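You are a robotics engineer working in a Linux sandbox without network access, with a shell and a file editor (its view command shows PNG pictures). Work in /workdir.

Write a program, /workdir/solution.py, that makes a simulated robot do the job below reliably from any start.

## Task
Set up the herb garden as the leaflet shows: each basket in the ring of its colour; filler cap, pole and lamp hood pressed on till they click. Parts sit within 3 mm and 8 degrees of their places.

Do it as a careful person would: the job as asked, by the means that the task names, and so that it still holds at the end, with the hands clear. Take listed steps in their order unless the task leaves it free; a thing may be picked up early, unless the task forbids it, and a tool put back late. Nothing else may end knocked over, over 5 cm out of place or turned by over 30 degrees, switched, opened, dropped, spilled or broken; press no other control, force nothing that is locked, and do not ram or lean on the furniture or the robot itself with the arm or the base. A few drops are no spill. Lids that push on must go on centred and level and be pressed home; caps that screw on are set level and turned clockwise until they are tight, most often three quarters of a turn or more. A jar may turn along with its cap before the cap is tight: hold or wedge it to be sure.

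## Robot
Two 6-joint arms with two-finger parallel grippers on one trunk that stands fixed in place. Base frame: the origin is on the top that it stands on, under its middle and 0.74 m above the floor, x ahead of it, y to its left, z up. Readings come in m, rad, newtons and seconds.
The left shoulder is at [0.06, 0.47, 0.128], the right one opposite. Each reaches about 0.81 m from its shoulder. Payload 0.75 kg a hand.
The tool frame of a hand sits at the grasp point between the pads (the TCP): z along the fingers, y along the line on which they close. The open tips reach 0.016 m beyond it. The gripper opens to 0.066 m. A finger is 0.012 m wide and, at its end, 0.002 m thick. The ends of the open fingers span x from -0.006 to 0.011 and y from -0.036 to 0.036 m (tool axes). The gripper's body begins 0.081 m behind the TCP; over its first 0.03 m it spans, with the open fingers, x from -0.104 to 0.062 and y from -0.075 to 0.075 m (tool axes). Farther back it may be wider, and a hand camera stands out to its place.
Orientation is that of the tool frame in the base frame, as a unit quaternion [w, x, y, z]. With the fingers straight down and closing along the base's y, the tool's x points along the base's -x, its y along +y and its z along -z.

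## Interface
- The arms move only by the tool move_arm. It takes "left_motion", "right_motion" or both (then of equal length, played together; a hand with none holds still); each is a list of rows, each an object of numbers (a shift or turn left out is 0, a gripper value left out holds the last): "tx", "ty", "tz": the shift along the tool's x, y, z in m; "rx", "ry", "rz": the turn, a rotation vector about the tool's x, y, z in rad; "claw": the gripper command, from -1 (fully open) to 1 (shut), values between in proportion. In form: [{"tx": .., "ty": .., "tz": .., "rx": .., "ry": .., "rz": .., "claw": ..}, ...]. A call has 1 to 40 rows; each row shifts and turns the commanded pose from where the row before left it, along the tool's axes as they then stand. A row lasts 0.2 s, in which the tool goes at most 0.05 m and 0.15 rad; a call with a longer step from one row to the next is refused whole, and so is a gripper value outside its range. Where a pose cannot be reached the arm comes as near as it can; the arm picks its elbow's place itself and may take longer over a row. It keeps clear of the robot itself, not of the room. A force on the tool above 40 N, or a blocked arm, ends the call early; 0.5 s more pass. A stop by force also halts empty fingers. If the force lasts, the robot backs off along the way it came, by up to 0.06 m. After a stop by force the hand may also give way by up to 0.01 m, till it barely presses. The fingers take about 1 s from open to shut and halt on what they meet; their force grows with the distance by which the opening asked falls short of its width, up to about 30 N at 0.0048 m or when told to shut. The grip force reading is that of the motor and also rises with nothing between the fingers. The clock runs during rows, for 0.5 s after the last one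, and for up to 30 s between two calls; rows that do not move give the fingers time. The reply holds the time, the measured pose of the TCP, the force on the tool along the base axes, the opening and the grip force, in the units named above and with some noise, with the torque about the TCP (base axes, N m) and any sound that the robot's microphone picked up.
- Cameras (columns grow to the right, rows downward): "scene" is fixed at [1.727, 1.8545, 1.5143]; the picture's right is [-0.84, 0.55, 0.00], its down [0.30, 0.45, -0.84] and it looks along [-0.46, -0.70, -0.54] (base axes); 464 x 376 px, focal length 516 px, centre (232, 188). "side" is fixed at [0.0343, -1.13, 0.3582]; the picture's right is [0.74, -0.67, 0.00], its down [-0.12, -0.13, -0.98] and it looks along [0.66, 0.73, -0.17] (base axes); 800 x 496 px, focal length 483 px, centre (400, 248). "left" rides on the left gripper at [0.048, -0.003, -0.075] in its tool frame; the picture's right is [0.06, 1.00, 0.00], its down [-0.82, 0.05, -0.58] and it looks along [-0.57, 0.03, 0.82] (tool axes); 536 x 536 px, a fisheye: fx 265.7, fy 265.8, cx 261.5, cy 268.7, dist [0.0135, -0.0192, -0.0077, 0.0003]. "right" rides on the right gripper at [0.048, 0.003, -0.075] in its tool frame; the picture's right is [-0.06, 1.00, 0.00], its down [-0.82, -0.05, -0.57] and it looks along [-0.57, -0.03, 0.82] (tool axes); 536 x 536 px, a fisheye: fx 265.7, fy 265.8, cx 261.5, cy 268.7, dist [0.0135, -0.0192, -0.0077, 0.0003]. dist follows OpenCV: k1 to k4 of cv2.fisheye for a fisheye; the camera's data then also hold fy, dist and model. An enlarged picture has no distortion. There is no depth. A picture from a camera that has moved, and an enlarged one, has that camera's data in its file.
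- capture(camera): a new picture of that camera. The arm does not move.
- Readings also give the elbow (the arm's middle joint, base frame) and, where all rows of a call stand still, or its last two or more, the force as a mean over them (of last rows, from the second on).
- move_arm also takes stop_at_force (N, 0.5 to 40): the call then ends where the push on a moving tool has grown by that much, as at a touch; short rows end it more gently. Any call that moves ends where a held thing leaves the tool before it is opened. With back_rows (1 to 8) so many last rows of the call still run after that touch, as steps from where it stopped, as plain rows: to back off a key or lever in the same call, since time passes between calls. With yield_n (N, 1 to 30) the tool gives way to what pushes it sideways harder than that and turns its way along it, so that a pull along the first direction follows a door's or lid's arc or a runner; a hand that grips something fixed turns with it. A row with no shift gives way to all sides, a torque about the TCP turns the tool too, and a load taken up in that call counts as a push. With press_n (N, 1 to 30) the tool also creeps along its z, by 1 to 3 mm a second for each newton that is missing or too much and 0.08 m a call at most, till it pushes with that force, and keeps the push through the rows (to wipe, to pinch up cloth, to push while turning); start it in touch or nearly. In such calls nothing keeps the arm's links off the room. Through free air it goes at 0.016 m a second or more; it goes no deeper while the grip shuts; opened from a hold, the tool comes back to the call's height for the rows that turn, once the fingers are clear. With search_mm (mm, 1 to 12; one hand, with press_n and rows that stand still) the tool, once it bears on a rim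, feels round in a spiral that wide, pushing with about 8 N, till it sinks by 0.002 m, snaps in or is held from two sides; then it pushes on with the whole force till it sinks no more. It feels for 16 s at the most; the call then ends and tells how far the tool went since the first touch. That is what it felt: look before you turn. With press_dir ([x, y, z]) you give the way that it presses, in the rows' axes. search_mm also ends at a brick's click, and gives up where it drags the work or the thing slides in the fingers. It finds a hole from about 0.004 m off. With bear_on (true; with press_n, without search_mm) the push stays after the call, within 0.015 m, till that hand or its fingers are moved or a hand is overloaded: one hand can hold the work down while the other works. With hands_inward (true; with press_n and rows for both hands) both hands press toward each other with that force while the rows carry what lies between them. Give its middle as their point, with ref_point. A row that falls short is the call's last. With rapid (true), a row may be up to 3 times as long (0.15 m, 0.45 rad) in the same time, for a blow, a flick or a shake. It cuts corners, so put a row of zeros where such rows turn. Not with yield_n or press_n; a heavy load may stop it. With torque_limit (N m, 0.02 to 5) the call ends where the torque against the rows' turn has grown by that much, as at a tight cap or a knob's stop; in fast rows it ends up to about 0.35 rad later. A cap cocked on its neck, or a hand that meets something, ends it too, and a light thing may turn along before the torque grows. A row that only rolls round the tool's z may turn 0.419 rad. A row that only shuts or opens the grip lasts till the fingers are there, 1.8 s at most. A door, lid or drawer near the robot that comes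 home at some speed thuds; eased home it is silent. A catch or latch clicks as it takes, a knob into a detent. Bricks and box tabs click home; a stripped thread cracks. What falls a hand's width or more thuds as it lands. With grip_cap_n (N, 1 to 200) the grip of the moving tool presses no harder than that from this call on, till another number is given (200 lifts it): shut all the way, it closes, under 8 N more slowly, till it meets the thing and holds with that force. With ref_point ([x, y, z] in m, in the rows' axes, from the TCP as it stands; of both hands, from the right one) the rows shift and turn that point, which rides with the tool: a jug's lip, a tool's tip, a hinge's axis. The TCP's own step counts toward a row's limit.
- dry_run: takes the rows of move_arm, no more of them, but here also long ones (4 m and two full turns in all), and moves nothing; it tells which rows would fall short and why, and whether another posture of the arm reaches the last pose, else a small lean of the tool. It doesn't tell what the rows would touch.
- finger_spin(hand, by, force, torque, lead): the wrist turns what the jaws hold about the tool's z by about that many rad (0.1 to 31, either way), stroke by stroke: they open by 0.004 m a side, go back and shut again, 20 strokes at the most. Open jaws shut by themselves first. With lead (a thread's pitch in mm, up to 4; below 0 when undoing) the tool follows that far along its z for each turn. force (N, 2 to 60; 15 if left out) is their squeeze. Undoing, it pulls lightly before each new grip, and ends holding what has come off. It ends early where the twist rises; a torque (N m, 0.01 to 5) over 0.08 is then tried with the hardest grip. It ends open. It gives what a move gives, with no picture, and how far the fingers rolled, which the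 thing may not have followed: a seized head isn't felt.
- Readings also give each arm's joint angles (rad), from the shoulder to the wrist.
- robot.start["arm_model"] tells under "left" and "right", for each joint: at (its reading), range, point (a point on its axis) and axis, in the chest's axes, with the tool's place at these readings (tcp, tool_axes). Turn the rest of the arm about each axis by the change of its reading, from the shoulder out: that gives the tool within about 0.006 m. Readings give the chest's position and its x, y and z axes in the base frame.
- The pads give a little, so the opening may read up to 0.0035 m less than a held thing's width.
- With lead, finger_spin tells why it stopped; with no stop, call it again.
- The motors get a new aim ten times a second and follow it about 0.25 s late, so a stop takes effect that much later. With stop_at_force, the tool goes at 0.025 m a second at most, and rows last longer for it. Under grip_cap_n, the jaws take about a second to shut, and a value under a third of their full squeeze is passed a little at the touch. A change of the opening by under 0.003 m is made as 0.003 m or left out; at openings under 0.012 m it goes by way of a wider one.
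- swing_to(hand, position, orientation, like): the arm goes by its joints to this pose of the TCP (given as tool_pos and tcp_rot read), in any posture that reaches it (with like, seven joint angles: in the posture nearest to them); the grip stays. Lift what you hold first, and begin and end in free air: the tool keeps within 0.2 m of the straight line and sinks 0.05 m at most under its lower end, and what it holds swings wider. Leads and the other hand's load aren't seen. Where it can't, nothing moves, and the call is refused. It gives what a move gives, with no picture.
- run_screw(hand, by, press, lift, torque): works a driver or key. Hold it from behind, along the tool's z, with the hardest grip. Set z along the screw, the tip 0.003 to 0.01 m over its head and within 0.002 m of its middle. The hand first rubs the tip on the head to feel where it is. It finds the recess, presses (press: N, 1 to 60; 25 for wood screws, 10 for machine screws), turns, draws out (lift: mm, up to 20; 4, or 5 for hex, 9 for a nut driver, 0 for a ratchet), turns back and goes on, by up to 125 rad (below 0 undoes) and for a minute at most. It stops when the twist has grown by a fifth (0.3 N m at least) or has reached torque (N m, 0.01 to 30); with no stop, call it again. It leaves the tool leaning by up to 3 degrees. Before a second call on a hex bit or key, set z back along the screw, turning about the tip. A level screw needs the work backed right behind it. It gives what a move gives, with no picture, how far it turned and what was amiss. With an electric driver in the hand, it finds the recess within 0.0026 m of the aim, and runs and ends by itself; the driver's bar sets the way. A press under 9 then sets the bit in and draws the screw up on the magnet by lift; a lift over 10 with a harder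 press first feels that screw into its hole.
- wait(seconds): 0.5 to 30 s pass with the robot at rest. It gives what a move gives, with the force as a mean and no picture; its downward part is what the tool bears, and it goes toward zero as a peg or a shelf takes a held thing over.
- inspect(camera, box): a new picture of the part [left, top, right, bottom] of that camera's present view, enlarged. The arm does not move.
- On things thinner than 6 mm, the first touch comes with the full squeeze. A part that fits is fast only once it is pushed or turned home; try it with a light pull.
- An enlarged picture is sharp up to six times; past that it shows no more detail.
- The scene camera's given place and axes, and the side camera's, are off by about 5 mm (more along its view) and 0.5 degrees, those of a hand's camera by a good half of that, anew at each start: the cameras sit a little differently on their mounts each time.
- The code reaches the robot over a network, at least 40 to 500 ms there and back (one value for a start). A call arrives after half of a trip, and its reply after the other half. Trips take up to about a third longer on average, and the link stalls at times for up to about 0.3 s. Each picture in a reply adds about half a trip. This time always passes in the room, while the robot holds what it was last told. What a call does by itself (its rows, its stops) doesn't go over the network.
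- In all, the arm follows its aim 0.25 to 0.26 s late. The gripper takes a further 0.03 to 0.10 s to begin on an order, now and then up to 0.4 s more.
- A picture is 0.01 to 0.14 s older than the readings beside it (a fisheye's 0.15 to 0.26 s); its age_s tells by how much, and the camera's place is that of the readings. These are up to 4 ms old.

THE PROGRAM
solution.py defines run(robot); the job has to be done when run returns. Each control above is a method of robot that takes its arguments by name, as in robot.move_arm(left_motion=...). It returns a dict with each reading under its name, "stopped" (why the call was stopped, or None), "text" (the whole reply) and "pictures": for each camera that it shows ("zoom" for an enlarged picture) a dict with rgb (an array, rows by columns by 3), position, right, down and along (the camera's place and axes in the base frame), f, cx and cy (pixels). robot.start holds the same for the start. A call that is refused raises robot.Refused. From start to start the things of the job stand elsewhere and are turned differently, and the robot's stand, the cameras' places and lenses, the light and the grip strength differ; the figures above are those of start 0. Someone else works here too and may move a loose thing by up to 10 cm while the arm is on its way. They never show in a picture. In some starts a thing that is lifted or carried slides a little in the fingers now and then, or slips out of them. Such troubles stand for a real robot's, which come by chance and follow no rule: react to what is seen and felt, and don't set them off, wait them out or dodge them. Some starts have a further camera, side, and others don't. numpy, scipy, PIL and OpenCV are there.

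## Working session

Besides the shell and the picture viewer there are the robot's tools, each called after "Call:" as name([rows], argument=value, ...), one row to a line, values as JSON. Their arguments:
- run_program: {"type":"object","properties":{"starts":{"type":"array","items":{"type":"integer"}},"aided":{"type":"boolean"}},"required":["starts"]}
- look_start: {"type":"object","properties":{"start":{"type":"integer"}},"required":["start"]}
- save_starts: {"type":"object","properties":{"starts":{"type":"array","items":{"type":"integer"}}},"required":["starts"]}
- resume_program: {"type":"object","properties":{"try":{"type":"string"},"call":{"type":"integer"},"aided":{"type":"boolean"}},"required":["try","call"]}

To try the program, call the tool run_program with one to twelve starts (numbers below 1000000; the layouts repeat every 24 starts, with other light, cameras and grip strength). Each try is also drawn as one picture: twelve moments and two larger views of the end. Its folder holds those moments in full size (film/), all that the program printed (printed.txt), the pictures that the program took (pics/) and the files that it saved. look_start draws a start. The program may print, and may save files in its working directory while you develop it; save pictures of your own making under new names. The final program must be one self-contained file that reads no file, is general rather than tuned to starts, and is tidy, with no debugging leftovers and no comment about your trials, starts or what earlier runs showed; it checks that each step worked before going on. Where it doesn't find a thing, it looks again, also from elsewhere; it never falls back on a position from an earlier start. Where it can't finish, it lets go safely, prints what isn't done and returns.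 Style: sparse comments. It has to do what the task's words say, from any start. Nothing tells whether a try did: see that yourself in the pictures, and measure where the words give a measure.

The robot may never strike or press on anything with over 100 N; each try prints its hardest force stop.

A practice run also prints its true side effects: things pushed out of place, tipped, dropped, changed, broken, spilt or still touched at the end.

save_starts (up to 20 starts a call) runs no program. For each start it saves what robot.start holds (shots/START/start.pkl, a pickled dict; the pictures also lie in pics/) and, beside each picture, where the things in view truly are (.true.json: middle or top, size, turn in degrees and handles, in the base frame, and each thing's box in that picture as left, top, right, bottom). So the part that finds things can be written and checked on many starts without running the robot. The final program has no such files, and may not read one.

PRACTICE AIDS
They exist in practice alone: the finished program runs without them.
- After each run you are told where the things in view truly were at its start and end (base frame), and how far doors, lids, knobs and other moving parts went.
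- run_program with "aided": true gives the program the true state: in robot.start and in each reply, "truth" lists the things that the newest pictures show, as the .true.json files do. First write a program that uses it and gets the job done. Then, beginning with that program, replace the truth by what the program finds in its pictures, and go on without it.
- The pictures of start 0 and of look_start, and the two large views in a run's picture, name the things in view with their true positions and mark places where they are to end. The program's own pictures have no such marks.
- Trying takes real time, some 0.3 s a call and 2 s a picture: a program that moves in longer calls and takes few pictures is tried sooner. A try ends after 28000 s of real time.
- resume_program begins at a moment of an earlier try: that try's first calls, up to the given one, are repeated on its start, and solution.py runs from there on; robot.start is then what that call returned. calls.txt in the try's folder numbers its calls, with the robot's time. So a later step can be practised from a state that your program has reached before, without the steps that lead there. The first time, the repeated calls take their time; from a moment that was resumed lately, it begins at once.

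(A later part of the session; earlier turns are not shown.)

```bash
cd /workdir && cat src/p1_geom.py src/p2_vision.py
```

```text
"""Sets up the herb garden: pump, deck, baskets, cones, domes, filler cap, pole, hood.

The hand cameras do all the finding. Parts are located by fitting their outlines,
and the same fits calibrate both arms. Poses are 4x4 matrices, in metres.
"""
import copy
import itertools

import cv2
import numpy as np
from scipy.spatial.transform import Rotation

PI = np.pi
EX, EY, EZ = np.eye(3)


# ---------------------------------------------------------------- poses

def turn(axis, angle):
    angle = np.asarray(angle, float)
    i, j = (axis + 1) % 3, (axis + 2) % 3
    T = np.zeros(angle.shape + (4, 4)) + np.eye(4)
    T[..., i, i] = T[..., j, j] = np.cos(angle)
    T[..., j, i] = np.sin(angle)
    T[..., i, j] = -np.sin(angle)
    return T


def shift(*p):
    p = np.asarray(p if len(p) == 3 else p[0], float)
    T = np.zeros(p.shape[:-1] + (4, 4)) + np.eye(4)
    T[..., :3, 3] = p
    return T


def flat(x, y, z, yaw=0.0):
    return shift(x, y, z) @ turn(2, yaw)


def twist(v):
    v = np.asarray(v, float)
    T = shift(v[..., :3])
    T[..., :3, :3] = Rotation.from_rotvec(v[..., 3:].reshape(-1, 3).copy()).as_matrix().reshape(T.shape[:-2] + (3, 3))
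    return T


def untwist(T):
    w = Rotation.from_matrix(T[..., :3, :3].reshape(-1, 3, 3)).as_rotvec()
    return np.concatenate([T[..., :3, 3], w.reshape(T.shape[:-2] + (3,))], -1)


def blend(A, B, f):
    return A @ twist(f * untwist(inv(A) @ B))


inv = np.linalg.inv
norm = np.linalg.norm


def apply(T, P):
    return np.asarray(P, float) @ np.swapaxes(T[..., :3, :3], -1, -2) + (T[..., None, :3, 3] if T.ndim > 2 else T[:3, 3])


def unit(v):
    return v / (norm(v, axis=-1, keepdims=True) + 1e-12)


def wrap(a):
    return (a + PI) % (2 * PI) - PI


def yaw_of(T):
    return np.arctan2(T[..., 1, 0] - T[..., 0, 1], T[..., 0, 0] + T[..., 1, 1])


def lean_of(T):
    return np.arccos(np.clip(T[..., 2, 2], -1, 1))


def levelled(T, z=None):
    return flat(T[0, 3], T[1, 3], T[2, 3] if z is None else z, yaw_of(T))


def raised(T, dz):
    return shift(np.multiply.outer(dz, EZ)) @ T


def grid(*axes):
    return np.stack(np.meshgrid(*axes, indexing="ij"), -1).reshape(-1, len(axes))


def pointing(heading, tilt=0.0):
    """Fingers down, their tips swung out by tilt toward the heading."""
    return turn(2, heading) @ turn(1, PI - tilt)


# ---------------------------------------------------------------- arm geometry

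UPPER, FORE, HAND, CRANK = 0.3059, 0.3, 0.1998, 0.196
SIDE = {"left": -1, "right": 1}
SHOULDER = {"left": np.array([0.06, 0.47, 0.128]), "right": np.array([0.06, -0.47, 0.128])}
LOWEST = np.array([-3.0, -1.75, 0.30, -2.9, 0.15, -2.95])
HIGHEST = np.array([3.0, 1.19, 3.0, 2.9, 2.15, 2.95])


def forward(side, q):
    s = SIDE[side]
    a, b, c, d, e, f = np.moveaxis(q, -1, 0)
    return (shift(SHOULDER[side]) @ turn(2, s * a) @ turn(1, b + CRANK) @ shift(0, 0, UPPER) @ turn(1, c - CRANK)
            @ shift(0, 0, FORE) @ turn(2, s * d) @ turn(1, e) @ turn(2, s * f) @ shift(0, 0, HAND))


def wrist_of(side, T):
    return T[..., :3, 3] - HAND * T[..., :3, 2] - SHOULDER[side]


def backward(side, T):
    """Joint angles for a tool pose; out of reach, the arm is stretched toward it."""
    s = SIDE[side]
    x, y, z = np.moveaxis(wrist_of(side, T), -1, 0)
    d = np.clip(np.sqrt(x * x + y * y + z * z), 0.1, UPPER + FORE - 1e-6)
    heading, slope = np.arctan2(y, x), np.arctan2(np.hypot(x, y), z)
    b = slope - np.arccos((UPPER ** 2 + d * d - FORE ** 2) / (2 * UPPER * d)) - CRANK
    c = slope + np.arccos((FORE ** 2 + d * d - UPPER ** 2) / (2 * FORE * d)) - b
    M = inv(turn(2, heading) @ turn(1, b + c)) @ T
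    return np.stack([s * heading, b, c, s * np.arctan2(M[..., 1, 2], M[..., 0, 2]),
                     np.arccos(np.clip(M[..., 2, 2], -1, 1)), s * np.arctan2(M[..., 2, 1], -M[..., 2, 0])], -1)


def elbow_of(side, q):
    upper = turn(2, SIDE[side] * q[..., 0]) @ turn(1, q[..., 1] + CRANK)
    return SHOULDER[side] + UPPER * upper[..., :3, 2]


def levers(q):
    """Horizontal spans of the upper arm, the forearm and the hand."""
    b, c, d, e = (q[..., i] for i in (1, 2, 3, 4))
    hand = np.sin(b + c) * np.cos(e) + np.cos(b + c) * np.sin(e) * np.cos(d)
    return UPPER * np.sin(b + CRANK), FORE * np.sin(b + c), HAND * hand


# ---------------------------------------------------------------- edge fitting

ANY = ZERO = np.zeros(3)
BRIGHT = np.ones(3) / 3
PALE = np.array([-1.0, 0.0, 1.0])
WHITE = np.array([-0.3, 0.2, 0.9])


def edges(points, along, outward, tint):
    """Edge samples: place, direction, outer side and the colour weights that are higher inside."""
    return np.stack([np.broadcast_to(a, np.shape(points)) for a in (points, along, outward, tint)], 1).astype(float)


def line(a, b, outward, tint, n, trim=0.06):
    a, b = np.array(a, float), np.array(b, float)
    return edges(a + np.linspace(trim, 1 - trim, n)[:, None] * (b - a), unit(b - a), outward, tint)


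def circle(centre, radius, tint, n, out=1):
    a = 2 * PI * (np.arange(n) + 0.5) / n
    d = np.stack([np.cos(a), np.sin(a), 0 * a], 1)
    return edges(centre + radius * d, np.cross(EZ, d), out * d, tint)


def frame(centre, half_x, half_y, tint, n, out=1):
    sides = [(s * EX * half_x, EY * half_y) for s in (-1, 1)] + [(s * EY * half_y, EX * half_x) for s in (-1, 1)]
    return np.concatenate([line(centre + c - u, centre + c + u, out * unit(c), tint, n, 0.15) for c, u in sides])


def lathe(*profile, n=40):
    a = 2 * PI * np.arange(n) / n
    return np.concatenate([np.stack([r * np.cos(a), r * np.sin(a), z + 0 * a], 1) for r, z in profile])


def block(half_x, y0, y1, z0, z1, corner=0.0, bevel=0.0):
    """A box with rounded upright corners and rounded top and bottom edges."""
    arc = np.linspace(0, PI / 2, 5)
    return np.unique([(sx * (half_x - corner + (corner - bevel * (1 - np.cos(b))) * np.cos(a)),
                       y + sy * (-corner + (corner - bevel * (1 - np.cos(b))) * np.sin(a)),
                       z - sz * bevel * (1 - np.sin(b)))
                      for sx in (-1, 1) for sy, y in ((-1, y0), (1, y1)) for sz, z in ((-1, z0), (1, z1))
                      for a in arc for b in arc], axis=0)


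FACETS = np.concatenate([lathe((1, 0), n=16), unit(lathe((1, 1), (1, -1), n=8)), [EZ, -EZ]])


def hull(solid):
    """A convex solid as its extent along each facet direction."""
    return (solid @ FACETS.T).max(0)


def rim(solid, eye):
    """The corners of a convex solid's outline from the eye, and the outward normals between them."""
    d = unit(solid - eye)
    axis = unit(d.min(0) + d.max(0))
    u = unit(np.cross(axis, EX if abs(axis[0]) < 0.8 else EY))
    xy = np.stack([d @ u, d @ np.cross(axis, u)], 1) / np.maximum(d @ axis, 0.05)[:, None]
    a = solid[cv2.convexHull(xy.astype(np.float32), returnPoints=False)[:, 0]]
    n = unit(np.cross(np.roll(a, -1, 0) - a, a - eye))
    return a, n * -np.sign((n @ d.mean(0)).sum())


def outline(solids, eye, tint, n):
    """The outer contour of several convex solids."""
    rims = [rim(s, eye) for s in solids]
    spans = [norm(unit(np.roll(a, -1, 0) - eye) - unit(a - eye), axis=1) for a, _ in rims]
    step = sum(s.sum() for s in spans) / n
    out = []
    for k, ((a, normal), span) in enumerate(zip(rims, spans)):
        at, ends = np.arange(step / 2, span.sum(), step), np.cumsum(span)
        i = np.minimum(np.searchsorted(ends, at), len(a) - 1)
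        along = (np.roll(a, -1, 0) - a)[i]
        points = a[i] + along * (1 - (ends[i] - at) / span[i])[:, None]
        free = np.ones(len(at), bool)
        for _, other in rims[:k] + rims[k + 1:]:
            free &= (unit(points - eye) @ other.T).max(-1) > 0.004
        out.append(edges(points, unit(along), normal[i], tint)[free])
    return np.concatenate(out)


class Shot:
    """A picture of a hand camera. Points are given in the camera's frame."""

    def __init__(self, picture):
        self.rgb = picture["rgb"].astype(np.float32)
        axes = np.array([picture["right"], picture["down"], picture["along"]]).T
        self.read = shift(picture["position"])
        self.read[:3, :3] = Rotation.from_matrix(axes).as_matrix()
        self.dist = picture.get("dist")
        self.focal = np.array([picture["f"], picture.get("fy", picture["f"])])
        self.centre = np.array([picture["cx"], picture["cy"]])
        self.depth = self.border = np.pad(np.full(np.array(self.rgb.shape[:2]) - 10, 9.0), 5)
        self.blockers = []

    def bare(self):
        shot = copy.copy(self)
        shot.depth, shot.blockers = self.border, []
        return shot

    def behind(self, solids):
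        """The same shot, with what lies behind these convex solids blanked."""
        shot = copy.copy(self)
        shot.depth = self.depth.copy()
        for solid in solids:
            if unit(solid)[:, 2].min() > 0.05:
                a = rim(solid, ZERO)[0]
                ring = a[:, None] + np.arange(0, 1, 0.2)[:, None] * (np.roll(a, -1, 0) - a)[:, None]
                ring = [self.pixels(ring.reshape(-1, 3)).astype(np.int32)]
                mask = cv2.polylines(cv2.fillPoly(np.zeros(self.depth.shape, np.uint8), ring, 1), ring, True, 1, 4)
                np.minimum(shot.depth, norm(solid, axis=1).min(), out=shot.depth, where=mask > 0)
        return shot

    def pixels(self, P):
        if self.dist is None:
            return self.centre + self.focal * P[..., :2] / np.maximum(P[..., 2:], 1e-3)
        r = np.hypot(P[..., 0], P[..., 1]) + 1e-12
        t = np.arctan2(r, P[..., 2])
        bend = np.polyval(np.r_[self.dist[::-1], 1], np.minimum(t * t, 1.5))
        return self.centre + self.focal * P[..., :2] * (t * bend / r)[..., None]

    def sample(self, uv):
        grid = (uv.reshape(-1, uv.shape[-2], 2) - 0.5).astype(np.float32)
        parts = [cv2.remap(self.rgb, grid[i:i + 30000], None, cv2.INTER_LINEAR) for i in range(0, len(grid), 30000)]
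        return np.concatenate(parts).reshape(uv.shape[:-1] + (3,))

    def shows(self, P, uv=None):
        u, v = np.moveaxis(np.clip(self.pixels(P) if uv is None else uv, 0, np.array(self.depth.shape[::-1]) - 1), -1, 0)
        distance = norm(P, axis=-1)
        return (distance < self.depth[v.astype(int), u.astype(int)]) & (P[..., 2] > 0.49 * distance)

    def unblocked(self, P):
        free = self.shows(P)
        end = 1 - 0.004 / norm(P, axis=1)
        for M, extent in self.blockers:
            a, b = FACETS @ M[:3, 3] - extent - 0.001, apply(M, P) @ FACETS.T - extent - 0.001
            t = a / (a - b + 1e-12)
            enter = np.where(a > 0, np.where(b > 0, 2, t), 0).max(1)
            leave = np.where((a <= 0) & (b > 0), t, 1).min(1)
            free &= enter >= np.minimum(leave, end)
        return free

    def normals(self, T, e):
        P = apply(T, e[:, 0])
        uv = self.pixels(P)
        along = unit(self.pixels(apply(T, e[:, 0] + 1e-4 * e[:, 1])) - uv)
        normal = along[..., ::-1] * [1, -1]
        outward = self.pixels(apply(T, e[:, 0] + 1e-4 * e[:, 2])) - uv
        return uv, along, normal * np.where((normal * outward).sum(-1, keepdims=True) < 0, -1, 1)

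    def measure(self, T, e, span, faint=4.0):
        """For each edge sample the strongest edge within span pixels across it."""
        uv, along, normal = self.normals(T, e)
        k = np.arange(-span - 2, span + 2.1, 0.5)
        at = uv[:, None] + k[:, None] * normal[:, None]
        s = sum(self.sample(at + a * along[:, None]) for a in (-1.5, -0.5, 0.5, 1.5)) / 4
        g = contrast((s[:, :-4] + s[:, 1:-3] - s[:, 3:-1] - s[:, 4:]) / 2, e[:, None, 3])
        k = k[3:-3]
        peak = (g[:, 1:-1] >= g[:, :-2]) & (g[:, 1:-1] > g[:, 2:]) & (g[:, 1:-1] > faint)
        i = np.argmax(np.sqrt(np.abs(g[:, 1:-1])) * peak * np.exp(-0.6 * (k / span) ** 2), 1)
        rows = np.arange(len(e))
        a, b, c = g[rows, i], g[rows, i + 1], g[rows, i + 2]
        off = k[i] + 0.25 * np.clip((a - c) / np.minimum(a - 2 * b + c, -1e-6), -1, 1)
        return uv + off[:, None] * normal, normal, peak[rows, i]


def contrast(step, tint):
    return np.where(tint.any(-1), (step * tint).sum(-1), norm(step, axis=-1) / 1.7)


class Fit:
    """Fits a model's edges to a shot, from a guess with the given covariance, in the model's frame."""

    def __init__(self, shot, model, guess, cov, spans=(5, 3, 2), start=None):
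        self.T = guess if start is None else start
        self.support = self.share = 0.0
        firm = inv(cov)
        nudges = twist(np.vstack([np.zeros(6), 1e-5 * np.eye(6)]))
        for span in spans:
            e = model(inv(self.T)[:3, 3])
            whole, e = len(e), e[shot.unblocked(apply(self.T, e[:, 0]))]
            if len(e) < 8:
                self.support = self.share = 0.0
                return
            found, normal, ok = shot.measure(self.T, e, span)
            for _ in range(4):
                r = ((shot.pixels(apply(self.T @ nudges, e[:, 0])) - found) * normal).sum(-1)
                r, J = r[0], (r[1:] - r[0]).T / 1e-5
                w = ok / (1 + (r / (0.3 * span)) ** 2) ** 2 / (0.5 * span) ** 2
                self.H, self.g = J.T @ (J * w[:, None]), J.T @ (w * r)
                step = -np.linalg.solve(self.H + firm, self.g - firm @ untwist(inv(self.T) @ guess))
                self.T, self.g = self.T @ twist(step), self.g + self.H @ step
            self.share = len(e) / whole
            self.support = np.mean(ok & (np.abs(r + J @ step) < 1.0))
            self.cov = inv(self.H + firm)


def scan(shot, model, poses, gap):
    """How well the model's edges show at each of many nearby poses."""
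    e = model(inv(poses[len(poses) // 2])[:3, 3])
    inner, outer = (apply(poses, e[:, 0] + s * gap * unit(e[:, 2])) for s in (-1, 1))
    uv = shot.pixels(inner)
    g = contrast(shot.sample(uv) - shot.sample(shot.pixels(outer)), e[:, 3])
    seen = shot.shows(inner, uv)
    return (np.maximum(np.tanh(g / 25), -0.5) * seen).sum(1) / (0.6 * seen.sum(1) + 0.4 * len(e))


DRAWS = 1.3 * np.random.default_rng(0).standard_normal((600, 6)) * (np.arange(600) != 300)[:, None]


def settle(shot, shape, guess, cov):
    """Fits a shape whose pose may be off the guess by the given covariance."""
    draws = DRAWS @ np.linalg.cholesky(cov).T
    points = shape.rough(inv(guess)[:3, 3])[::4, 0]
    doubt = np.sqrt(apply(twist(draws[:40]), points).var(0).sum(-1).mean() / 3)
    scale = shot.focal[0] / norm(apply(guess, points), axis=1).mean()
    T = guess
    for part in (1, 0.3):
        if part * doubt * scale > 1.5:
            score = scan(shot, shape.rough, T @ twist(part * draws), np.clip(0.7 * part * doubt, 0.0015, 0.008))
            T = T @ twist(part * np.average(draws, 0, np.exp(60 * (score - score.max()))))
    return Fit(shot, shape.edges, guess, cov, [s for s in (14, 10, 7, 5, 4, 3, 2) if s <= max(5, doubt * scale)], T)


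def search(shot, camera, shape, centre, half, stance):
    """Likely poses of a shape that rests in this stance within a rectangle, best first."""
    step = np.clip(shape.size / 6, 0.003, 0.008)
    upright = lean_of(stance) < 0.1
    turns = shape.turns if upright else 1
    yaws = np.arange(0, 2 * PI / turns, min(0.4, 2 * step / shape.size)) if turns else [0]
    cells = grid(*[step * np.arange(-5, 6)] * 2, [0])
    found = []
    for tile in grid(*[11 * step * (np.arange(n) - (n - 1) / 2) for n in np.ceil(2 * np.array(half) / (11 * step))]):
        at = cells + np.r_[centre[:2] + tile, 0]
        if not shot.shows(apply(inv(camera), at + apply(stance, shape.cloud).mean(0))).any():
            continue
        for yaw in yaws:
            poses = shift(at) @ turn(2, yaw if turns else np.arctan2(*(at - camera[:3, 3])[:, 1::-1].T)) @ stance
            score = scan(shot, shape.rough, inv(camera) @ poses, 0.8 * step)
            found.append((score.max(), poses[score.argmax()]))
    best = []
    for score, T in sorted(found, key=lambda f: -f[0]):
        if score > 0.3 and len(best) < 8 and all(shape.apart(T, other) > 3 * step for other in best):
            best.append(T)
    return best


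def spread(*sigmas):
    return np.diag(np.square(sigmas))


def carried(cov, T):
    """A pose covariance of frame A, seen in frame B = A @ T."""
    R, p = T[:3, :3], T[:3, 3]
    M = np.block([[R.T, R.T @ np.cross(np.eye(3), p).T], [np.zeros((3, 3)), R.T]])
    return M @ cov @ M.T


# ---------------------------------------------------------------- calibration

SHOT_NOISE = spread(*[0.0003] * 3, *[0.0015] * 3)


class Survey:
    """Finds each arm's joint offsets, bending and camera mount from sightings of things at rest."""

    PER_ARM = [0.035, 0.02, 0.02, 0.07, 0.05, 0.05] + [0.0025] * 3 + [0.007] * 3 + [0.015] * 3 + [0.0015] * 3 + [0.003] * 2

    def __init__(self, mounts):
        self.mounts = mounts
        self.sigma = np.array(self.PER_ARM * 2)
        self.x = np.zeros(len(self.sigma))
        self.cov = np.diag(self.sigma ** 2)
        self.marks, self.sightings = [], []

    def own(self, side, x=None):
        n = len(self.PER_ARM)
        start = n * (side == "right")
        return (self.x if x is None else x)[..., start:start + n]

    def offsets(self, side, q, x=None):
        a = self.own(side, x)
        upper, fore, hand = levers(q)
        load = np.stack([0 * fore, upper + fore - 0.45, fore - 0.28, 0 * fore, hand, 0 * fore], -1)
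        return a[..., :6] + a[..., [12, 12, 13, 13, 14, 14]] * load

    def footing(self, side, x=None):
        a = self.own(side, x)
        return shift(SHOULDER[side] + a[..., 15:18]) @ turn(0, a[..., 18]) @ turn(1, a[..., 19]) @ shift(-SHOULDER[side])

    def tool(self, side, q, x=None):
        return self.footing(side, x) @ forward(side, q + self.offsets(side, q, x))

    def mount(self, side, x=None):
        return self.mounts[side] @ twist(self.own(side, x)[..., 6:12])

    def camera(self, shot):
        return self.tool(shot.side, shot.q) @ self.mount(shot.side)

    def joints(self, side, T):
        q = backward(side, inv(self.footing(side)) @ T)
        return q - self.offsets(side, q - self.offsets(side, q))

    def add_mark(self, T, reach=0.05, yaw=0.3):
        self.marks.append((len(self.x), T))
        self.sigma = np.r_[self.sigma, reach, reach, yaw]
        self.x = np.r_[self.x, 0, 0, 0]
        self.cov = np.pad(self.cov, (0, 3))
        self.cov[-3:, -3:] = spread(reach, reach, yaw)
        return len(self.marks) - 1

    def mark(self, mark, x=None):
        i, T = self.marks[mark]
        a = (self.x if x is None else x)[..., i:i + 3]
        return T @ shift(a * [1, 1, 0]) @ turn(2, a[..., 2])

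    def view(self, side, q, mark, x):
        """A mark's pose in the camera's frame; mark None is the tool itself."""
        seen = np.eye(4) if mark is None else inv(self.tool(side, q, x)) @ self.mark(mark, x)
        return inv(self.mount(side, x)) @ seen

    def linear(self, side, q, mark, T=None):
        used = self.own(side, np.arange(len(self.x)))
        if mark is not None:
            used = np.r_[used, self.marks[mark][0] + np.arange(3)]
        x = np.tile(self.x, (len(used) + 1, 1))
        x[1 + np.arange(len(used)), used] += 1e-6
        views = self.view(side, q, mark, x)
        r = untwist(inv(views[0] if T is None else T) @ views)
        return views[0], r[0], (r[1:] - r[0]).T / 1e-6, used

    def expect(self, shot, mark):
        T, _, J, used = self.linear(shot.side, shot.q, mark)
        return T, J @ self.cov[np.ix_(used, used)] @ J.T + carried(SHOT_NOISE, T)

    def add(self, shot, mark, fit):
        noise = carried(SHOT_NOISE, fit.T) * (0.05 if mark is None else 1)
        soften = inv(np.eye(6) + fit.H @ noise)
        self.sightings.append((shot.side, shot.q, mark, fit.T, soften @ fit.H, soften @ fit.g))
        for _ in range(3 if len(self.sightings) < 16 else 1):
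            H, g = np.diag(self.sigma ** -2), self.x / self.sigma ** 2
            for side, q, seen, T, firm, pull in self.sightings:
                _, r, J, used = self.linear(side, q, seen, T)
                H[np.ix_(used, used)] += J.T @ firm @ J
                g[used] += J.T @ (firm @ r + pull)
            self.cov = inv(H)
            self.x = self.x - self.cov @ g
```

```bash
cd /workdir && cat src/p3_models.py src/p4_arm.py
```

```text
# ---------------------------------------------------------------- the parts

TRAY = 0.004
HUES = {"green": (-0.6, 1, -0.4), "yellow": (0.5, 0.5, -1), "red": (1, -0.5, -0.5),
        "purple": (0.45, -1, 0.55), "blue": (-1, 0, 1)}
PAINTS = {"green": (25, 70, 30), "yellow": (130, 100, 14), "red": (135, 35, 27),
          "purple": (85, 48, 108), "blue": (17, 52, 96)}
RINGS = {"green": (-0.09, -0.0283, 0), "yellow": (0, -0.0283, 0), "red": (0.09, -0.0283, 0),
         "purple": (-0.045, 0.0298, 0), "blue": (0.045, 0.0298, 0)}
FILLER = np.array([0.11, 0.034, 0])
SOCKET = np.array([0, 0.077, 0.075])
PINCH = np.array([0.003, 0, 0.008])
ALL_ROUND = range(0, 360, 15)


def pinches(point, width, headings, tilts):
    """Tool poses that pinch a point of a part, each with the width between the fingers."""
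    return [(shift(point) @ pointing(*np.radians([heading, tilt])) @ shift(-PINCH), width)
            for tilt in tilts for heading in headings]


class Shape:
    """A kind of part.

    contours: convex solids whose outline shows, each group with its tint and number of samples
    details: further edges; brinks: edges that show only where they hide a drop
    shade: the height under which edges are of no use
    turns: the symmetry, 0 if round; rest: its height when it stands loose
    """

    def __init__(self, contours, grips, squeeze, paint=None, details=(), brinks=(), bulk=None, shade=-1.0,
                 turns=0, rest=TRAY):
        self.contours, self.details, self.brinks, self.shade = contours, list(details), brinks, shade
        self.grips, self.widths = (np.array(a) for a in zip(*grips))
        self.squeeze, self.paint, self.turns, self.rest = squeeze, paint, turns, rest
        self.solids = bulk or [solid for solids, _, _ in contours for solid in solids]
        self.hulls = [hull(solid) for solid in self.solids]
        self.size = max(norm(solid[:, :2], axis=1).max() for solid in self.solids)
        self.height = max(solid[:, 2].max() for solid in self.solids)
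        self.cloud = np.concatenate([cloud(solid) for solid in self.solids])

    def edges(self, eye):
        near = [e[((eye - e[:, 0]) * e[:, 2]).sum(1) < 0] for e in self.brinks]
        e = np.concatenate([outline(solids, eye, tint, n) for solids, tint, n in self.contours] + self.details + near)
        return e[e[:, 0, 2] > self.shade]

    def rough(self, eye):
        if not self.contours:
            return self.edges(eye)[::5]
        e = np.concatenate([outline(solids, eye, tint, 80 // len(self.contours)) for solids, tint, _ in self.contours])
        return e[e[:, 0, 2] > self.shade]

    def apart(self, A, B):
        """How far the part moves from pose A to pose B, apart from its symmetry."""
        M = inv(A) @ B
        twisted = abs(wrap(self.turns * yaw_of(M))) / max(self.turns, 1)
        return max(norm(M[:3, 3]), norm(apply(M, self.height * EZ) - self.height * EZ), twisted * self.size)

    def doubt(self, across, up=0.002, lean=0.01):
        return spread(across, across, up, lean, lean, min(0.15, across / self.size) if self.turns else 1e-4)

    def painted(self, shot, T):
        """Whether the picture has the part's colour at this pose."""
        if self.paint is None:
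            return True
        core = self.solids[0].mean(0)
        P = apply(T, core + 0.6 * (self.solids[0] - core))
        P = P[shot.shows(P)]
        if not len(P):
            return False
        seen, paint = np.median(shot.sample(shot.pixels(P)[None])[0], 0) + 1, np.array(self.paint)
        tolerance = 0.05 + 0.2 * np.ptp(paint) / paint.sum()
        return norm(seen / seen.sum() - paint / paint.sum()) < tolerance and 0.35 < seen.sum() / paint.sum() < 2.4


def cloud(solid):
    """Points that fill a solid well enough to check its way."""
    low, high = solid.min(0), solid.max(0)
    points = grid(*[np.linspace(a, b, int((b - a) / 0.025) + 2) for a, b in zip(low, high)])
    points = np.concatenate([points[(points @ FACETS.T < hull(solid) + 0.002).all(1)], solid[(solid @ FACETS.T).argmax(0)]])
    return np.unique(points.round(3), axis=0)


def tank_shape():
    socket = block(0.0165, 0.0645, 0.0895, 0, 0.075)
    walls = [block(0.135, y - 0.002, y + 0.002, 0, 0.075) for y in (-0.0605, 0.0605)]
    ends = [block(0.002, -0.0625, 0.0625, 0, 0.075) + x * EX for x in (-0.133, 0.133)]
    grips = pinches((0, 0.079, 0.066), 0.033, (90, 270), (0, 15, 30))
    for x, y in grid([-0.1, -0.05, 0.05, 0.1], [-0.061, 0.061]).tolist() + [(0, -0.061)]:
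        grips += pinches((x, y, 0.062), 0.003, (0, 180), (0, 15))
    for x in (-0.1335, 0.1335):
        grips += pinches((x, 0, 0.062), 0.003, (90, 270), (0, 15))
    return Shape([([block(0.135, -0.0625, 0.0625, 0, 0.075, 0.007), socket], WHITE, 220)], grips, 25,
                 details=[frame(SOCKET, 0.0125, 0.0085, -BRIGHT, 4)],
                 brinks=[frame(0.075 * EZ, 0.1318, 0.0593, BRIGHT, 20, -1)],
                 bulk=walls + ends + [socket], shade=0.025, turns=1, rest=0)


def deck_shape():
    details = [circle(FILLER, 0.0097, ANY, 12)]
    for colour, at in RINGS.items():
        details += [circle(at, 0.0291, HUES[colour], 36), circle(at, 0.0153, HUES[colour], 18, -1)]
    return Shape([], pinches((0, 0.02, 0.0115), 0.006, (90, 270), range(0, 45, 4)), 40, details=details,
                 bulk=[block(0.135, -0.0625, 0.0625, -0.004, 0), block(0.003, 0.012, 0.048, 0, 0.016)],
                 turns=1, rest=TRAY + 0.012)


def hood_shape():
    slits = [line((s * 0.035, y + t * 0.001, 0.014), (s * 0.085, y + t * 0.001, 0.014), t * EY, -BRIGHT, 3, 0.15)
             for s in (-1, 1) for y in -0.07 + 0.008 * np.arange(-2, 3) for t in (-1, 1)]
    solids = [block(0.1095, -0.1065, -0.0335, 0, 0.014, 0.004, 0.003), block(0.0145, -0.0115, 0.0115, 0, 0.03),
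              block(0.006, -0.095, -0.0115, 0.002, 0.028)]
    return Shape([(solids, WHITE, 200)], pinches((0, -0.055, 0.0245), 0.012, (90, 270), range(0, 35, 5)), 40,
                 details=slits, shade=0.005, turns=1)


def pole_shape():
    tenon = np.concatenate([block(0.008, -0.005, 0.005, 0.137, 0.159), block(0.006, -0.003, 0.003, 0.159, 0.162)])
    grips = pinches((0, 0, 0.147), 0.016, (90, 270), (0, 5)) + pinches((0, 0, 0.147), 0.01, (0, 180), (0, 5))
    return Shape([([block(0.011, -0.007, 0.007, 0, 0.137)], ANY, 110), ([tenon], -BRIGHT, 60)], grips, 40, turns=2)


def pump_shape():
    solids = [block(0.022, -0.016, 0.016, 0, 0.03, 0.0025, 0.0025), lathe((0.004, 0.03), (0.004, 0.042), n=12)]
    grips = pinches((0, 0, 0.0245), 0.032, (0, 180), range(-15, 35, 5)) + pinches((0, 0, 0.0245), 0.044, (90, 270), (0, 10))
    return Shape([(solids, -BRIGHT, 100)], grips, 25, (45, 44, 43), turns=2)


def round_shape(profiles, tint, height, width, squeeze, paint, tilts, **more):
    return Shape([([lathe(*profile) for profile in profiles], tint, 100)],
                 pinches((0, 0, height), width, ALL_ROUND, tilts), squeeze, paint, **more)


TANK, DECK, HOOD, POLE, PUMP = tank_shape(), deck_shape(), hood_shape(), pole_shape(), pump_shape()
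BASKETS = {colour: round_shape([[(0.02, 0.034), (0.02, 0.044)], [(0.0104, 0), (0.015, 0.034)]], HUES[colour],
                               0.043, 0.039, 12, PAINTS[colour], range(0, 55, 5),
                               details=[circle((0, 0, 0.044), 0.014, HUES[colour], 30, -1)], shade=0.014) for colour in HUES}
CONE = round_shape([[(0.007, 0), (0.0105, 0.034), (0.0105, 0.05)]], -BRIGHT, 0.044, 0.021, 6, (56, 42, 33), range(0, 55, 5),
                   shade=0.014)
DOME = round_shape([[(0.023, 0), (0.023, 0.0245), (0.0155, 0.0325), (0.006, 0.0342)]], 1.5 * PALE, 0.017, 0.046, 9,
                   (142, 146, 138), range(0, 45, 5))
CAP = round_shape([[(0.014, 0.008), (0.014, 0.02), (0.012, 0.022)]], WHITE, 0.018, 0.028, 20, (190, 185, 176), range(0, 35, 5))


def finger_edges(gap):
    e = []
    for s in (-1, 1):
        y = s * gap / 2
        e += [line((-0.0015, y, 0.0154), (-0.0124, y, -0.05), (-1, -s, 0), -BRIGHT, 24, 0.03),
              line((-0.0015, y, 0.0154), (0.0083, y, 0.0154), (0, -s, 1), -BRIGHT, 10, 0.15),
              line((0.0083, y + s * 0.0018, 0.0154), (0.0174, y + s * 0.0105, -0.02), (1, s, 0), -BRIGHT, 20, 0.05)]
    return np.concatenate(e)


def finger_solids(gap):
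    blade = [(-0.0015, 0, 0.0154), (0.0083, 0, 0.0154), (0.0083, 0.002, 0.0154), (-0.0015, 0.002, 0.0154),
             (-0.014, 0, -0.06), (-0.014, 0.02, -0.06), (0.025, 0, -0.05), (0.025, 0.019, -0.05)]
    knuckle = [(x, y, z) for x, z in ((0.023, -0.04), (0.031, -0.048), (0.031, -0.06), (-0.005, -0.075))
               for y in (0, 0.024)]
    return [(np.array(p) + [0, gap / 2, 0]) * [1, s, 1] for s in (-1, 1) for p in (blade, knuckle)]


def finger_balls(gap):
    """Balls (x, y, z, radius) that cover the fingers."""
    up, across, out, side = grid(np.linspace(0, 1, 9) ** 1.3, np.linspace(0, 1, 4), [0, 1], [-1, 1]).T
    x = (1 - across) * (-0.004 - 0.012 * up) + across * (0.009 + 0.021 * up)
    return np.c_[x, side * (gap / 2 + out * (0.003 + 0.02 * up)), 0.016 - 0.074 * up, 0.002 * up]


BODY = np.concatenate([
    grid([-0.01, 0.01], np.linspace(-0.063, 0.063, 8), [-0.088], [0.018]),
    grid([-0.015, 0.015], np.linspace(-0.045, 0.045, 5), [-0.068], [0.016]),
    grid([0.035, 0.053], [-0.008, 0.008], [-0.084, -0.105], [0.016]),
    grid([-0.04, -0.067, -0.094], [-0.016, 0.016], [-0.11, -0.13], [0.022]),
    grid([0], [0], [-0.125, -0.16, -0.2], [0.045])])


# ---------------------------------------------------------------- moving an arm

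OPEN = 0.066
FRICTION = np.array([4.7, 11.5, 10.0, 4.0, 3.3, 6.0]) / 1000


def sag(q):
    upper, fore, hand = levers(q)
    outer = fore + 0.4 * hand
    return np.array([0, 0.047 * upper + 0.035 * outer, 0.031 * outer, 0, 0.035 * hand, 0])


def eased(n):
    return (1 - np.cos(PI * np.arange(1, n + 1) / n)) / 2


def row_of(step):
    return dict(zip(("tx", "ty", "tz", "rx", "ry", "rz"), map(float, step)))


class Setback(Exception):
    """A step did not work out."""


class Arm:
    """Moves the true tool pose. The command leads each soft joint by its sag and its friction."""

    def __init__(self, robot, side, survey):
        self.robot, self.side, self.survey = robot, side, survey
        self.aim = None
        self.bias, self.way = np.zeros(6), np.zeros(6)
        self.clicks = 0
        self.load = self.hold = None
        self.hear(robot.start)

    def hear(self, reply):
        q = np.array(reply[self.side + "_joint angles"])[[0, 1, 3, 4, 5, 6]]
        P = forward(self.side, q + np.vstack([np.zeros(6), 1e-6 * np.eye(6)]))[:, :3, 3]
        J = (P[1:] - P[0]).T / 1e-6
        self.q = q + J.T @ np.linalg.solve(J @ J.T + 0.04 * np.eye(3), reply[self.side + "_tool_pos"] - P[0])
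        self.gap = reply[self.side + "_finger_gap"]
        self.clicks += "click" in reply["text"].lower()
        self.stopped = reply.get("stopped")

    @property
    def pose(self):
        return self.survey.tool(self.side, self.q)

    def joints(self, T):
        return self.survey.joints(self.side, T)

    def send(self, rows, **options):
        self.hear(self.robot.move_arm(**{self.side + "_motion": rows}, **options))
        if self.stopped:
            self.aim = None

    def sync(self):
        """Gives an absolute command, so that the rows start from a known pose."""
        q = self.q - sag(self.q) - self.bias
        T = forward(self.side, q)
        x, y, z, w = Rotation.from_matrix(T[:3, :3]).as_quat().tolist()
        self.hear(self.robot.swing_to(hand=self.side, position=T[:3, 3].tolist(), orientation=[w, x, y, z],
                                      like=np.insert(q, 2, 0).tolist()))
        self.aim, self.way = T, np.zeros(6)

    def follow(self, path, gap=None, free=True, **options):
        """Leads the joints through a list of readings, a row for each."""
        if self.aim is None:
            self.sync()
        start, q, aim, command = self.q, self.q, self.aim, backward(self.side, self.aim)
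        rows = []
        for goal in path:
            moves = np.abs(goal - q) > 0.0007
            self.way = np.where(moves, np.sign(goal - q), self.way)
            q = np.where(moves, goal, q)
            command = np.where(moves, q - sag(q) - self.bias + FRICTION * self.way, command)
            end = forward(self.side, command)
            step = untwist(inv(aim) @ end)
            for left in range(int(max(norm(step[:3]) / 0.049, norm(step[3:]) / 0.148)) + 1, 0, -1):
                step = untwist(inv(aim) @ end) / left
                rows.append(row_of(step))
                aim = aim @ twist(step)
        if gap is not None:
            rows[0]["claw"] = float(1 - 2 * gap / OPEN)
        self.aim = aim
        for i in range(0, len(rows), 40):
            self.send(rows[i:i + 40], **options)
            if self.stopped:
                raise Setback(f"the {self.side} arm was stopped: {self.stopped}")
        if free:
            slid = (np.abs(self.q - start) > 0.002) & (np.sign(self.q - start) == self.way)
            self.bias += 0.5 * slid * np.clip(self.q - q, -0.01, 0.01)

    def glide(self, T, speed=0.12, **options):
        """A straight line."""
        start = self.pose
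        d = untwist(inv(start) @ T)
        n = int(max(norm(d[:3]) / speed, norm(d[3:]) / 0.4) / 0.2) + 2
        self.follow(self.joints(start @ twist(eased(n)[:, None] * d)), **options)

    def sweep(self, goal, **options):
        """Joint by joint to these readings, through free air."""
        path = forward(self.side, np.linspace(self.q, goal, 9))
        d = untwist(inv(path[:-1]) @ path[1:])
        n = int(max(norm(d[:, :3], axis=1).sum() / 0.03, norm(d[:, 3:], axis=1).sum() / 0.095)) + 2
        self.follow(self.q + eased(n)[:, None] * (goal - self.q), **options)

    def trim(self, T, point, tolerance=0.0005):
        """Brings a point of the tool over its place at T. The last bit is left to the wrist, which sticks least."""
        def miss(poses):
            return np.c_[(T - poses)[:, :2] @ np.r_[point, 1], 0.03 * wrap(yaw_of(T @ inv(poses)))]

        for attempt in range(5):
            q = self.q + np.vstack([np.zeros(6), 1e-4 * np.eye(6)[3:]])
            m = miss(self.survey.tool(self.side, q))
            dbg("   trim", m[0] * 1e3)  #D
            if norm(m[0]) < tolerance:
                return
            if attempt < 2 and norm(m[0, :2]) > 0.004:
                self.glide(raised(T, max(0.0, self.pose[2, 3] - T[2, 3] - 0.002)))
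            else:
                step = np.linalg.solve((m[0] - m[1:]).T / 1e-4, m[0])
                self.follow([self.q + np.r_[0, 0, 0, np.clip(step, -0.04, 0.04)]] * 2)

    def sink(self, z, speed=0.04, **options):
        """Straight down, till the tool is at this height."""
        self.glide(raised(self.pose, z - self.pose[2, 3]), speed, **options)

    def grip(self, gap, **options):
        self.send([{"claw": float(1 - 2 * gap / OPEN)}], **options)

    def rest(self, seconds=0.5):
        self.hear(self.robot.wait(seconds=seconds))

    def look(self):
        self.rest()
        shot = Shot(self.robot.capture(camera=self.side)["pictures"][self.side])
        shot.side, shot.q, shot.gap = self.side, self.q, self.gap
        return shot.behind([apply(inv(self.survey.mount(self.side)), solid) for solid in finger_solids(self.gap)])


def mount_of(start, side):
    w, x, y, z = start[side + "_tcp_rot"]
    tool = shift(start[side + "_tool_pos"])
    tool[:3, :3] = Rotation.from_quat([x, y, z, w]).as_matrix()
    return inv(tool) @ Shot(start["pictures"][side]).read
```

```bash
cd /workdir && cat src/p5_scene.py
```

```text
# ---------------------------------------------------------------- what stands where

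REACH = 0.592
LEAFLET = [hull(block(0.02, -0.12, 0.3, 0, 0.28 - 0.06 * k) + (0.12 + 0.0375 * k) * EX) for k in range(5)]


class Thing:
    """A part; it rides with its base, which is an arm, another thing or None."""

    def __init__(self, name, shape, pose):
        self.name, self.shape = name, shape
        self.base, self.local, self.mark = None, pose, None

    @property
    def pose(self):
        return self.local if self.base is None else self.base.pose @ self.local

    def put(self, pose, base):
        self.base, self.local = base, pose if base is None else inv(base.pose) @ pose

    def move(self, pose):
        """Takes along whatever the thing is built on."""
        if isinstance(self.base, Thing):
            self.base.move(pose @ inv(self.local))
        else:
            self.put(pose, self.base)


class Scene:
    """Keeps track of the things by sight, and takes the arms past them."""

    def __init__(self, robot):
        self.survey = Survey({side: mount_of(robot.start, side) for side in SIDE})
        self.arms = {side: Arm(robot, side, self.survey) for side in SIDE}
        self.things = []

    def fit(self, shot, shape, pose, cov, itself=None):
        camera = self.survey.camera(shot)
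        guess = inv(camera) @ pose
        shot.blockers = []
        for thing in self.things:
            M = inv(thing.pose) @ camera
            way = apply(M, np.linspace(0, 1, 12)[:, None] * guess[:3, 3])
            if thing is not itself and norm(way[:, :2], axis=1).min() < shape.size + thing.shape.size + shape.height:
                shot.blockers += [(M, extent) for extent in thing.shape.hulls]
        fit = settle(shot, shape, guess, cov)
        fit.pose = camera @ fit.T
        fit.good = fit.support > 0.55 and fit.share > 0.2
        return fit

    def spot(self, shot, thing, cov):
        """Looks for a thing about where it should be."""
        fit = self.fit(shot, thing.shape, thing.pose, cov, thing)
        dbg("  spot", thing.name, fit.support, fit.share, (untwist(inv(thing.pose) @ fit.pose) * 1e3).round(1)); keep(shot, fit, thing)  #D
        if fit.good:
            thing.move(fit.pose)
        return fit.good

    def vacant(self, shape, pose, itself):
        core = apply(pose, shape.solids[0].mean(0))
        return not any((FACETS @ apply(inv(thing.pose), core) < extent + 0.004).all()
                       for thing in self.things if thing is not itself for extent in thing.shape.hulls)

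    def discover(self, shots, shape, centre, half, itself=None):
        """The poses at which the shots agree on such a part, best first."""
        found, cov = [], shape.doubt(0.003, 0.003)
        for shot in shots:
            for T in search(shot, self.survey.camera(shot), shape, centre, half, shift(0, 0, shape.rest)):
                if any(shape.apart(T, other) < 0.008 for _, other in found):
                    continue
                fit = self.fit(shot, shape, T, cov, itself)
                if fit.good and fit.share > 0.5 and shape.painted(shot, fit.T) and self.vacant(shape, fit.pose, itself):
                    fits = [fit] + [self.fit(s, shape, fit.pose, cov, itself) for s in shots if s is not shot]
                    support = sorted(f.support for f in fits if f.share > 0.4)
                    found.append((np.mean(support[-2:]) - 0.1 * (len(support) < 2), fit.pose))
        best = []
        for score, T in sorted(found, key=lambda f: -f[0]):
            if score > 0.62 and all(norm((T - other)[:3, 3]) > 1.5 * shape.size for other in best):
                dbg("  found", score, T[:3, 3], np.degrees(yaw_of(T)))  #D
                best.append(T if shape.turns else levelled(T) @ turn(2, -yaw_of(T)))
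        return best

    def landmark(self, shot, name, shape, centre, half):
        """Finds a large part with a camera that may not be calibrated yet."""
        poses = search(shot, self.survey.camera(shot), shape, centre, half, shift(0, 0, shape.rest))[:4]
        fits = [self.fit(shot, shape, T, spread(0.008, 0.008, 0.015, 0.06, 0.06, 0.08)) for T in poses]
        fit = max(fits, key=lambda f: f.support * min(f.share, 0.7), default=None)
        dbg("  landmark", name, [(round(f.support, 2), round(f.share, 2)) for f in fits])  #D
        if fit and fit.support > 0.68 and fit.share > 0.55:
            thing = Thing(name, shape, levelled(fit.pose, shape.rest))
            thing.mark = self.survey.add_mark(thing.pose)
            self.survey.add(shot, thing.mark, fit)
            return thing

    def learn(self, shot, thing):
        """Calibrates by a thing that has kept its place since it got its mark."""
        T, cov = self.survey.expect(shot, thing.mark)
        fit = self.fit(shot, thing.shape, self.survey.camera(shot) @ T, cov, thing)
        dbg("  learn", thing.name, fit.support, fit.share, norm((fit.T - T)[:3, 3]) * 1e3); keep(shot, fit, thing)  #D
        if fit.support > 0.65 and fit.share > 0.3:
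            self.survey.add(shot, thing.mark, fit)
        thing.move(self.survey.mark(thing.mark))

    def learn_fingers(self, shot):
        shot = shot.bare()
        T, cov = self.survey.expect(shot, None)
        poses = T @ shift(grid(*[np.linspace(-0.006, 0.006, 13)] * 3))
        e = finger_edges(shot.gap)
        fit = Fit(shot, lambda eye: e, T, cov, (6, 4, 3, 2), poses[scan(shot, lambda eye: e, poses, 0.001).argmax()])
        dbg("  fingers", fit.support)  #D
        if fit.support > 0.7:
            self.survey.add(shot, None, fit)

    def room(self, arm, poses, gap, touch=(), laden=False):
        """For each tool pose the least distance from the arm to anything; the fingers may touch what is listed."""
        q = arm.joints(poses)
        fingers = finger_balls(gap)
        balls = np.concatenate([fingers, BODY])
        if laden:
            balls = np.concatenate([balls, np.pad(apply(arm.load.local, arm.load.shape.cloud), ((0, 0), (0, 1)))])
        wrist, elbow = apply(poses, [-HAND * EZ]), elbow_of(arm.side, q)[:, None]
        along = np.linspace(0, 1, 7)[:, None]
        P = np.concatenate([apply(poses, balls[:, :3]), wrist + along * (elbow - wrist),
                            elbow + along * (SHOULDER[arm.side] - elbow)], 1)
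        radius = np.broadcast_to(np.r_[balls[:, 3], np.full(14, 0.045)], P.shape[:2])
        room = P[..., 2] - radius
        room[:, :len(fingers)] += 0.01 * bool(touch)
        others = [(thing.pose, thing.shape.hulls, thing in touch) for thing in self.things if thing is not arm.load]
        for pose, hulls, spared in others + [(np.eye(4), LEAFLET, False)]:
            bounds = np.max(hulls, 0)
            low, high = -bounds[[8, 12, -1]], bounds[[0, 4, -2]]
            near = P[..., 2] - radius < pose[2, 3] + norm(np.maximum(high, -low) * pose[2, :3], 1) + 0.03
            near[:, :len(fingers)] &= not spared
            L = apply(inv(pose), P[near])
            close = (np.maximum(low - L, L - high).max(1) < radius[near] + 0.03)
            near[near] = close
            if close.any():
                along_facets = L[close] @ FACETS.T
                distance = np.min([(along_facets - extent).max(1) for extent in hulls], 0)
                room[near] = np.minimum(room[near], distance - radius[near])
        return np.minimum(room.min(1), 0.03)

    def comfort(self, arm, poses, gap, touch, rise):
        """Rates tool poses that are to be reached from above; under zero they are of no use."""
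        q, reach = arm.joints(poses), norm(wrist_of(arm.side, raised(poses, 0.5 * rise)), axis=1)
        score = np.full(len(poses), -1.0)
        fine = (reach < REACH) & (q > LOWEST + 0.08).all(1) & (q < HIGHEST - 0.08).all(1)
        if fine.any():
            room = np.min([self.room(arm, raised(poses[fine], f * rise), gap, touch) for f in (0, 0.3, 1)], 0)
            awkward = 12 * np.maximum(reach - 0.565, 0) + 0.2 * (PI - lean_of(poses)) + 0.05 * np.abs(q[:, 5])
            score[fine] = np.minimum(room, 0.012) * np.exp(-np.sign(room) * awkward[fine])
        return score

    def travel(self, arm, goal, gap=None):
        """Takes the tool to a pose, over whatever is in the way."""
        start, width = arm.pose, max(arm.gap, gap or 0)
        best = None
        for rises in sorted(itertools.product((0, 0.04, 0.09, 0.15), repeat=2), key=sum):
            stops = [raised(T, rise) for T, rise in zip((start, goal), rises) if rise] + [goal]
            stops = np.array([arm.q] + [arm.joints(within_reach(arm.side, T)) for T in stops])
            q = np.concatenate([np.linspace(a, b, int(np.abs(b - a).max() / 0.05) + 3) for a, b in zip(stops, stops[1:])])
            poses = self.survey.tool(arm.side, q)
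            room = self.room(arm, poses, width, laden=arm.load is not None)
            gone = np.r_[0, np.cumsum(norm(np.diff(poses[:, :3, 3], axis=0), axis=1))]
            wanted = np.minimum(0.025, np.minimum(room[0] + 0.4 * gone, room[-1] + 0.4 * (gone[-1] - gone)))
            lack = (wanted - room).max() + 3 * max(0, (np.minimum(wanted, 0.004) - room).max())
            if best is None or lack < best[0] - 0.002:
                best = lack, stops, rises
            if lack < 0.003:
                break
        dbg("  travel", goal[:3, 3], best[0], best[2])  #D
        for k, stop in enumerate(best[1][1:]):
            arm.sweep(stop, gap=gap if k == len(best[1]) - 2 else None)


def within_reach(side, T):
    w = wrist_of(side, T)
    span = np.sqrt(max(REACH ** 2 - w[2] ** 2, 0.01))
    return shift(*(w[:2] * min(0, span / norm(w[:2]) - 1)), 0) @ T
```

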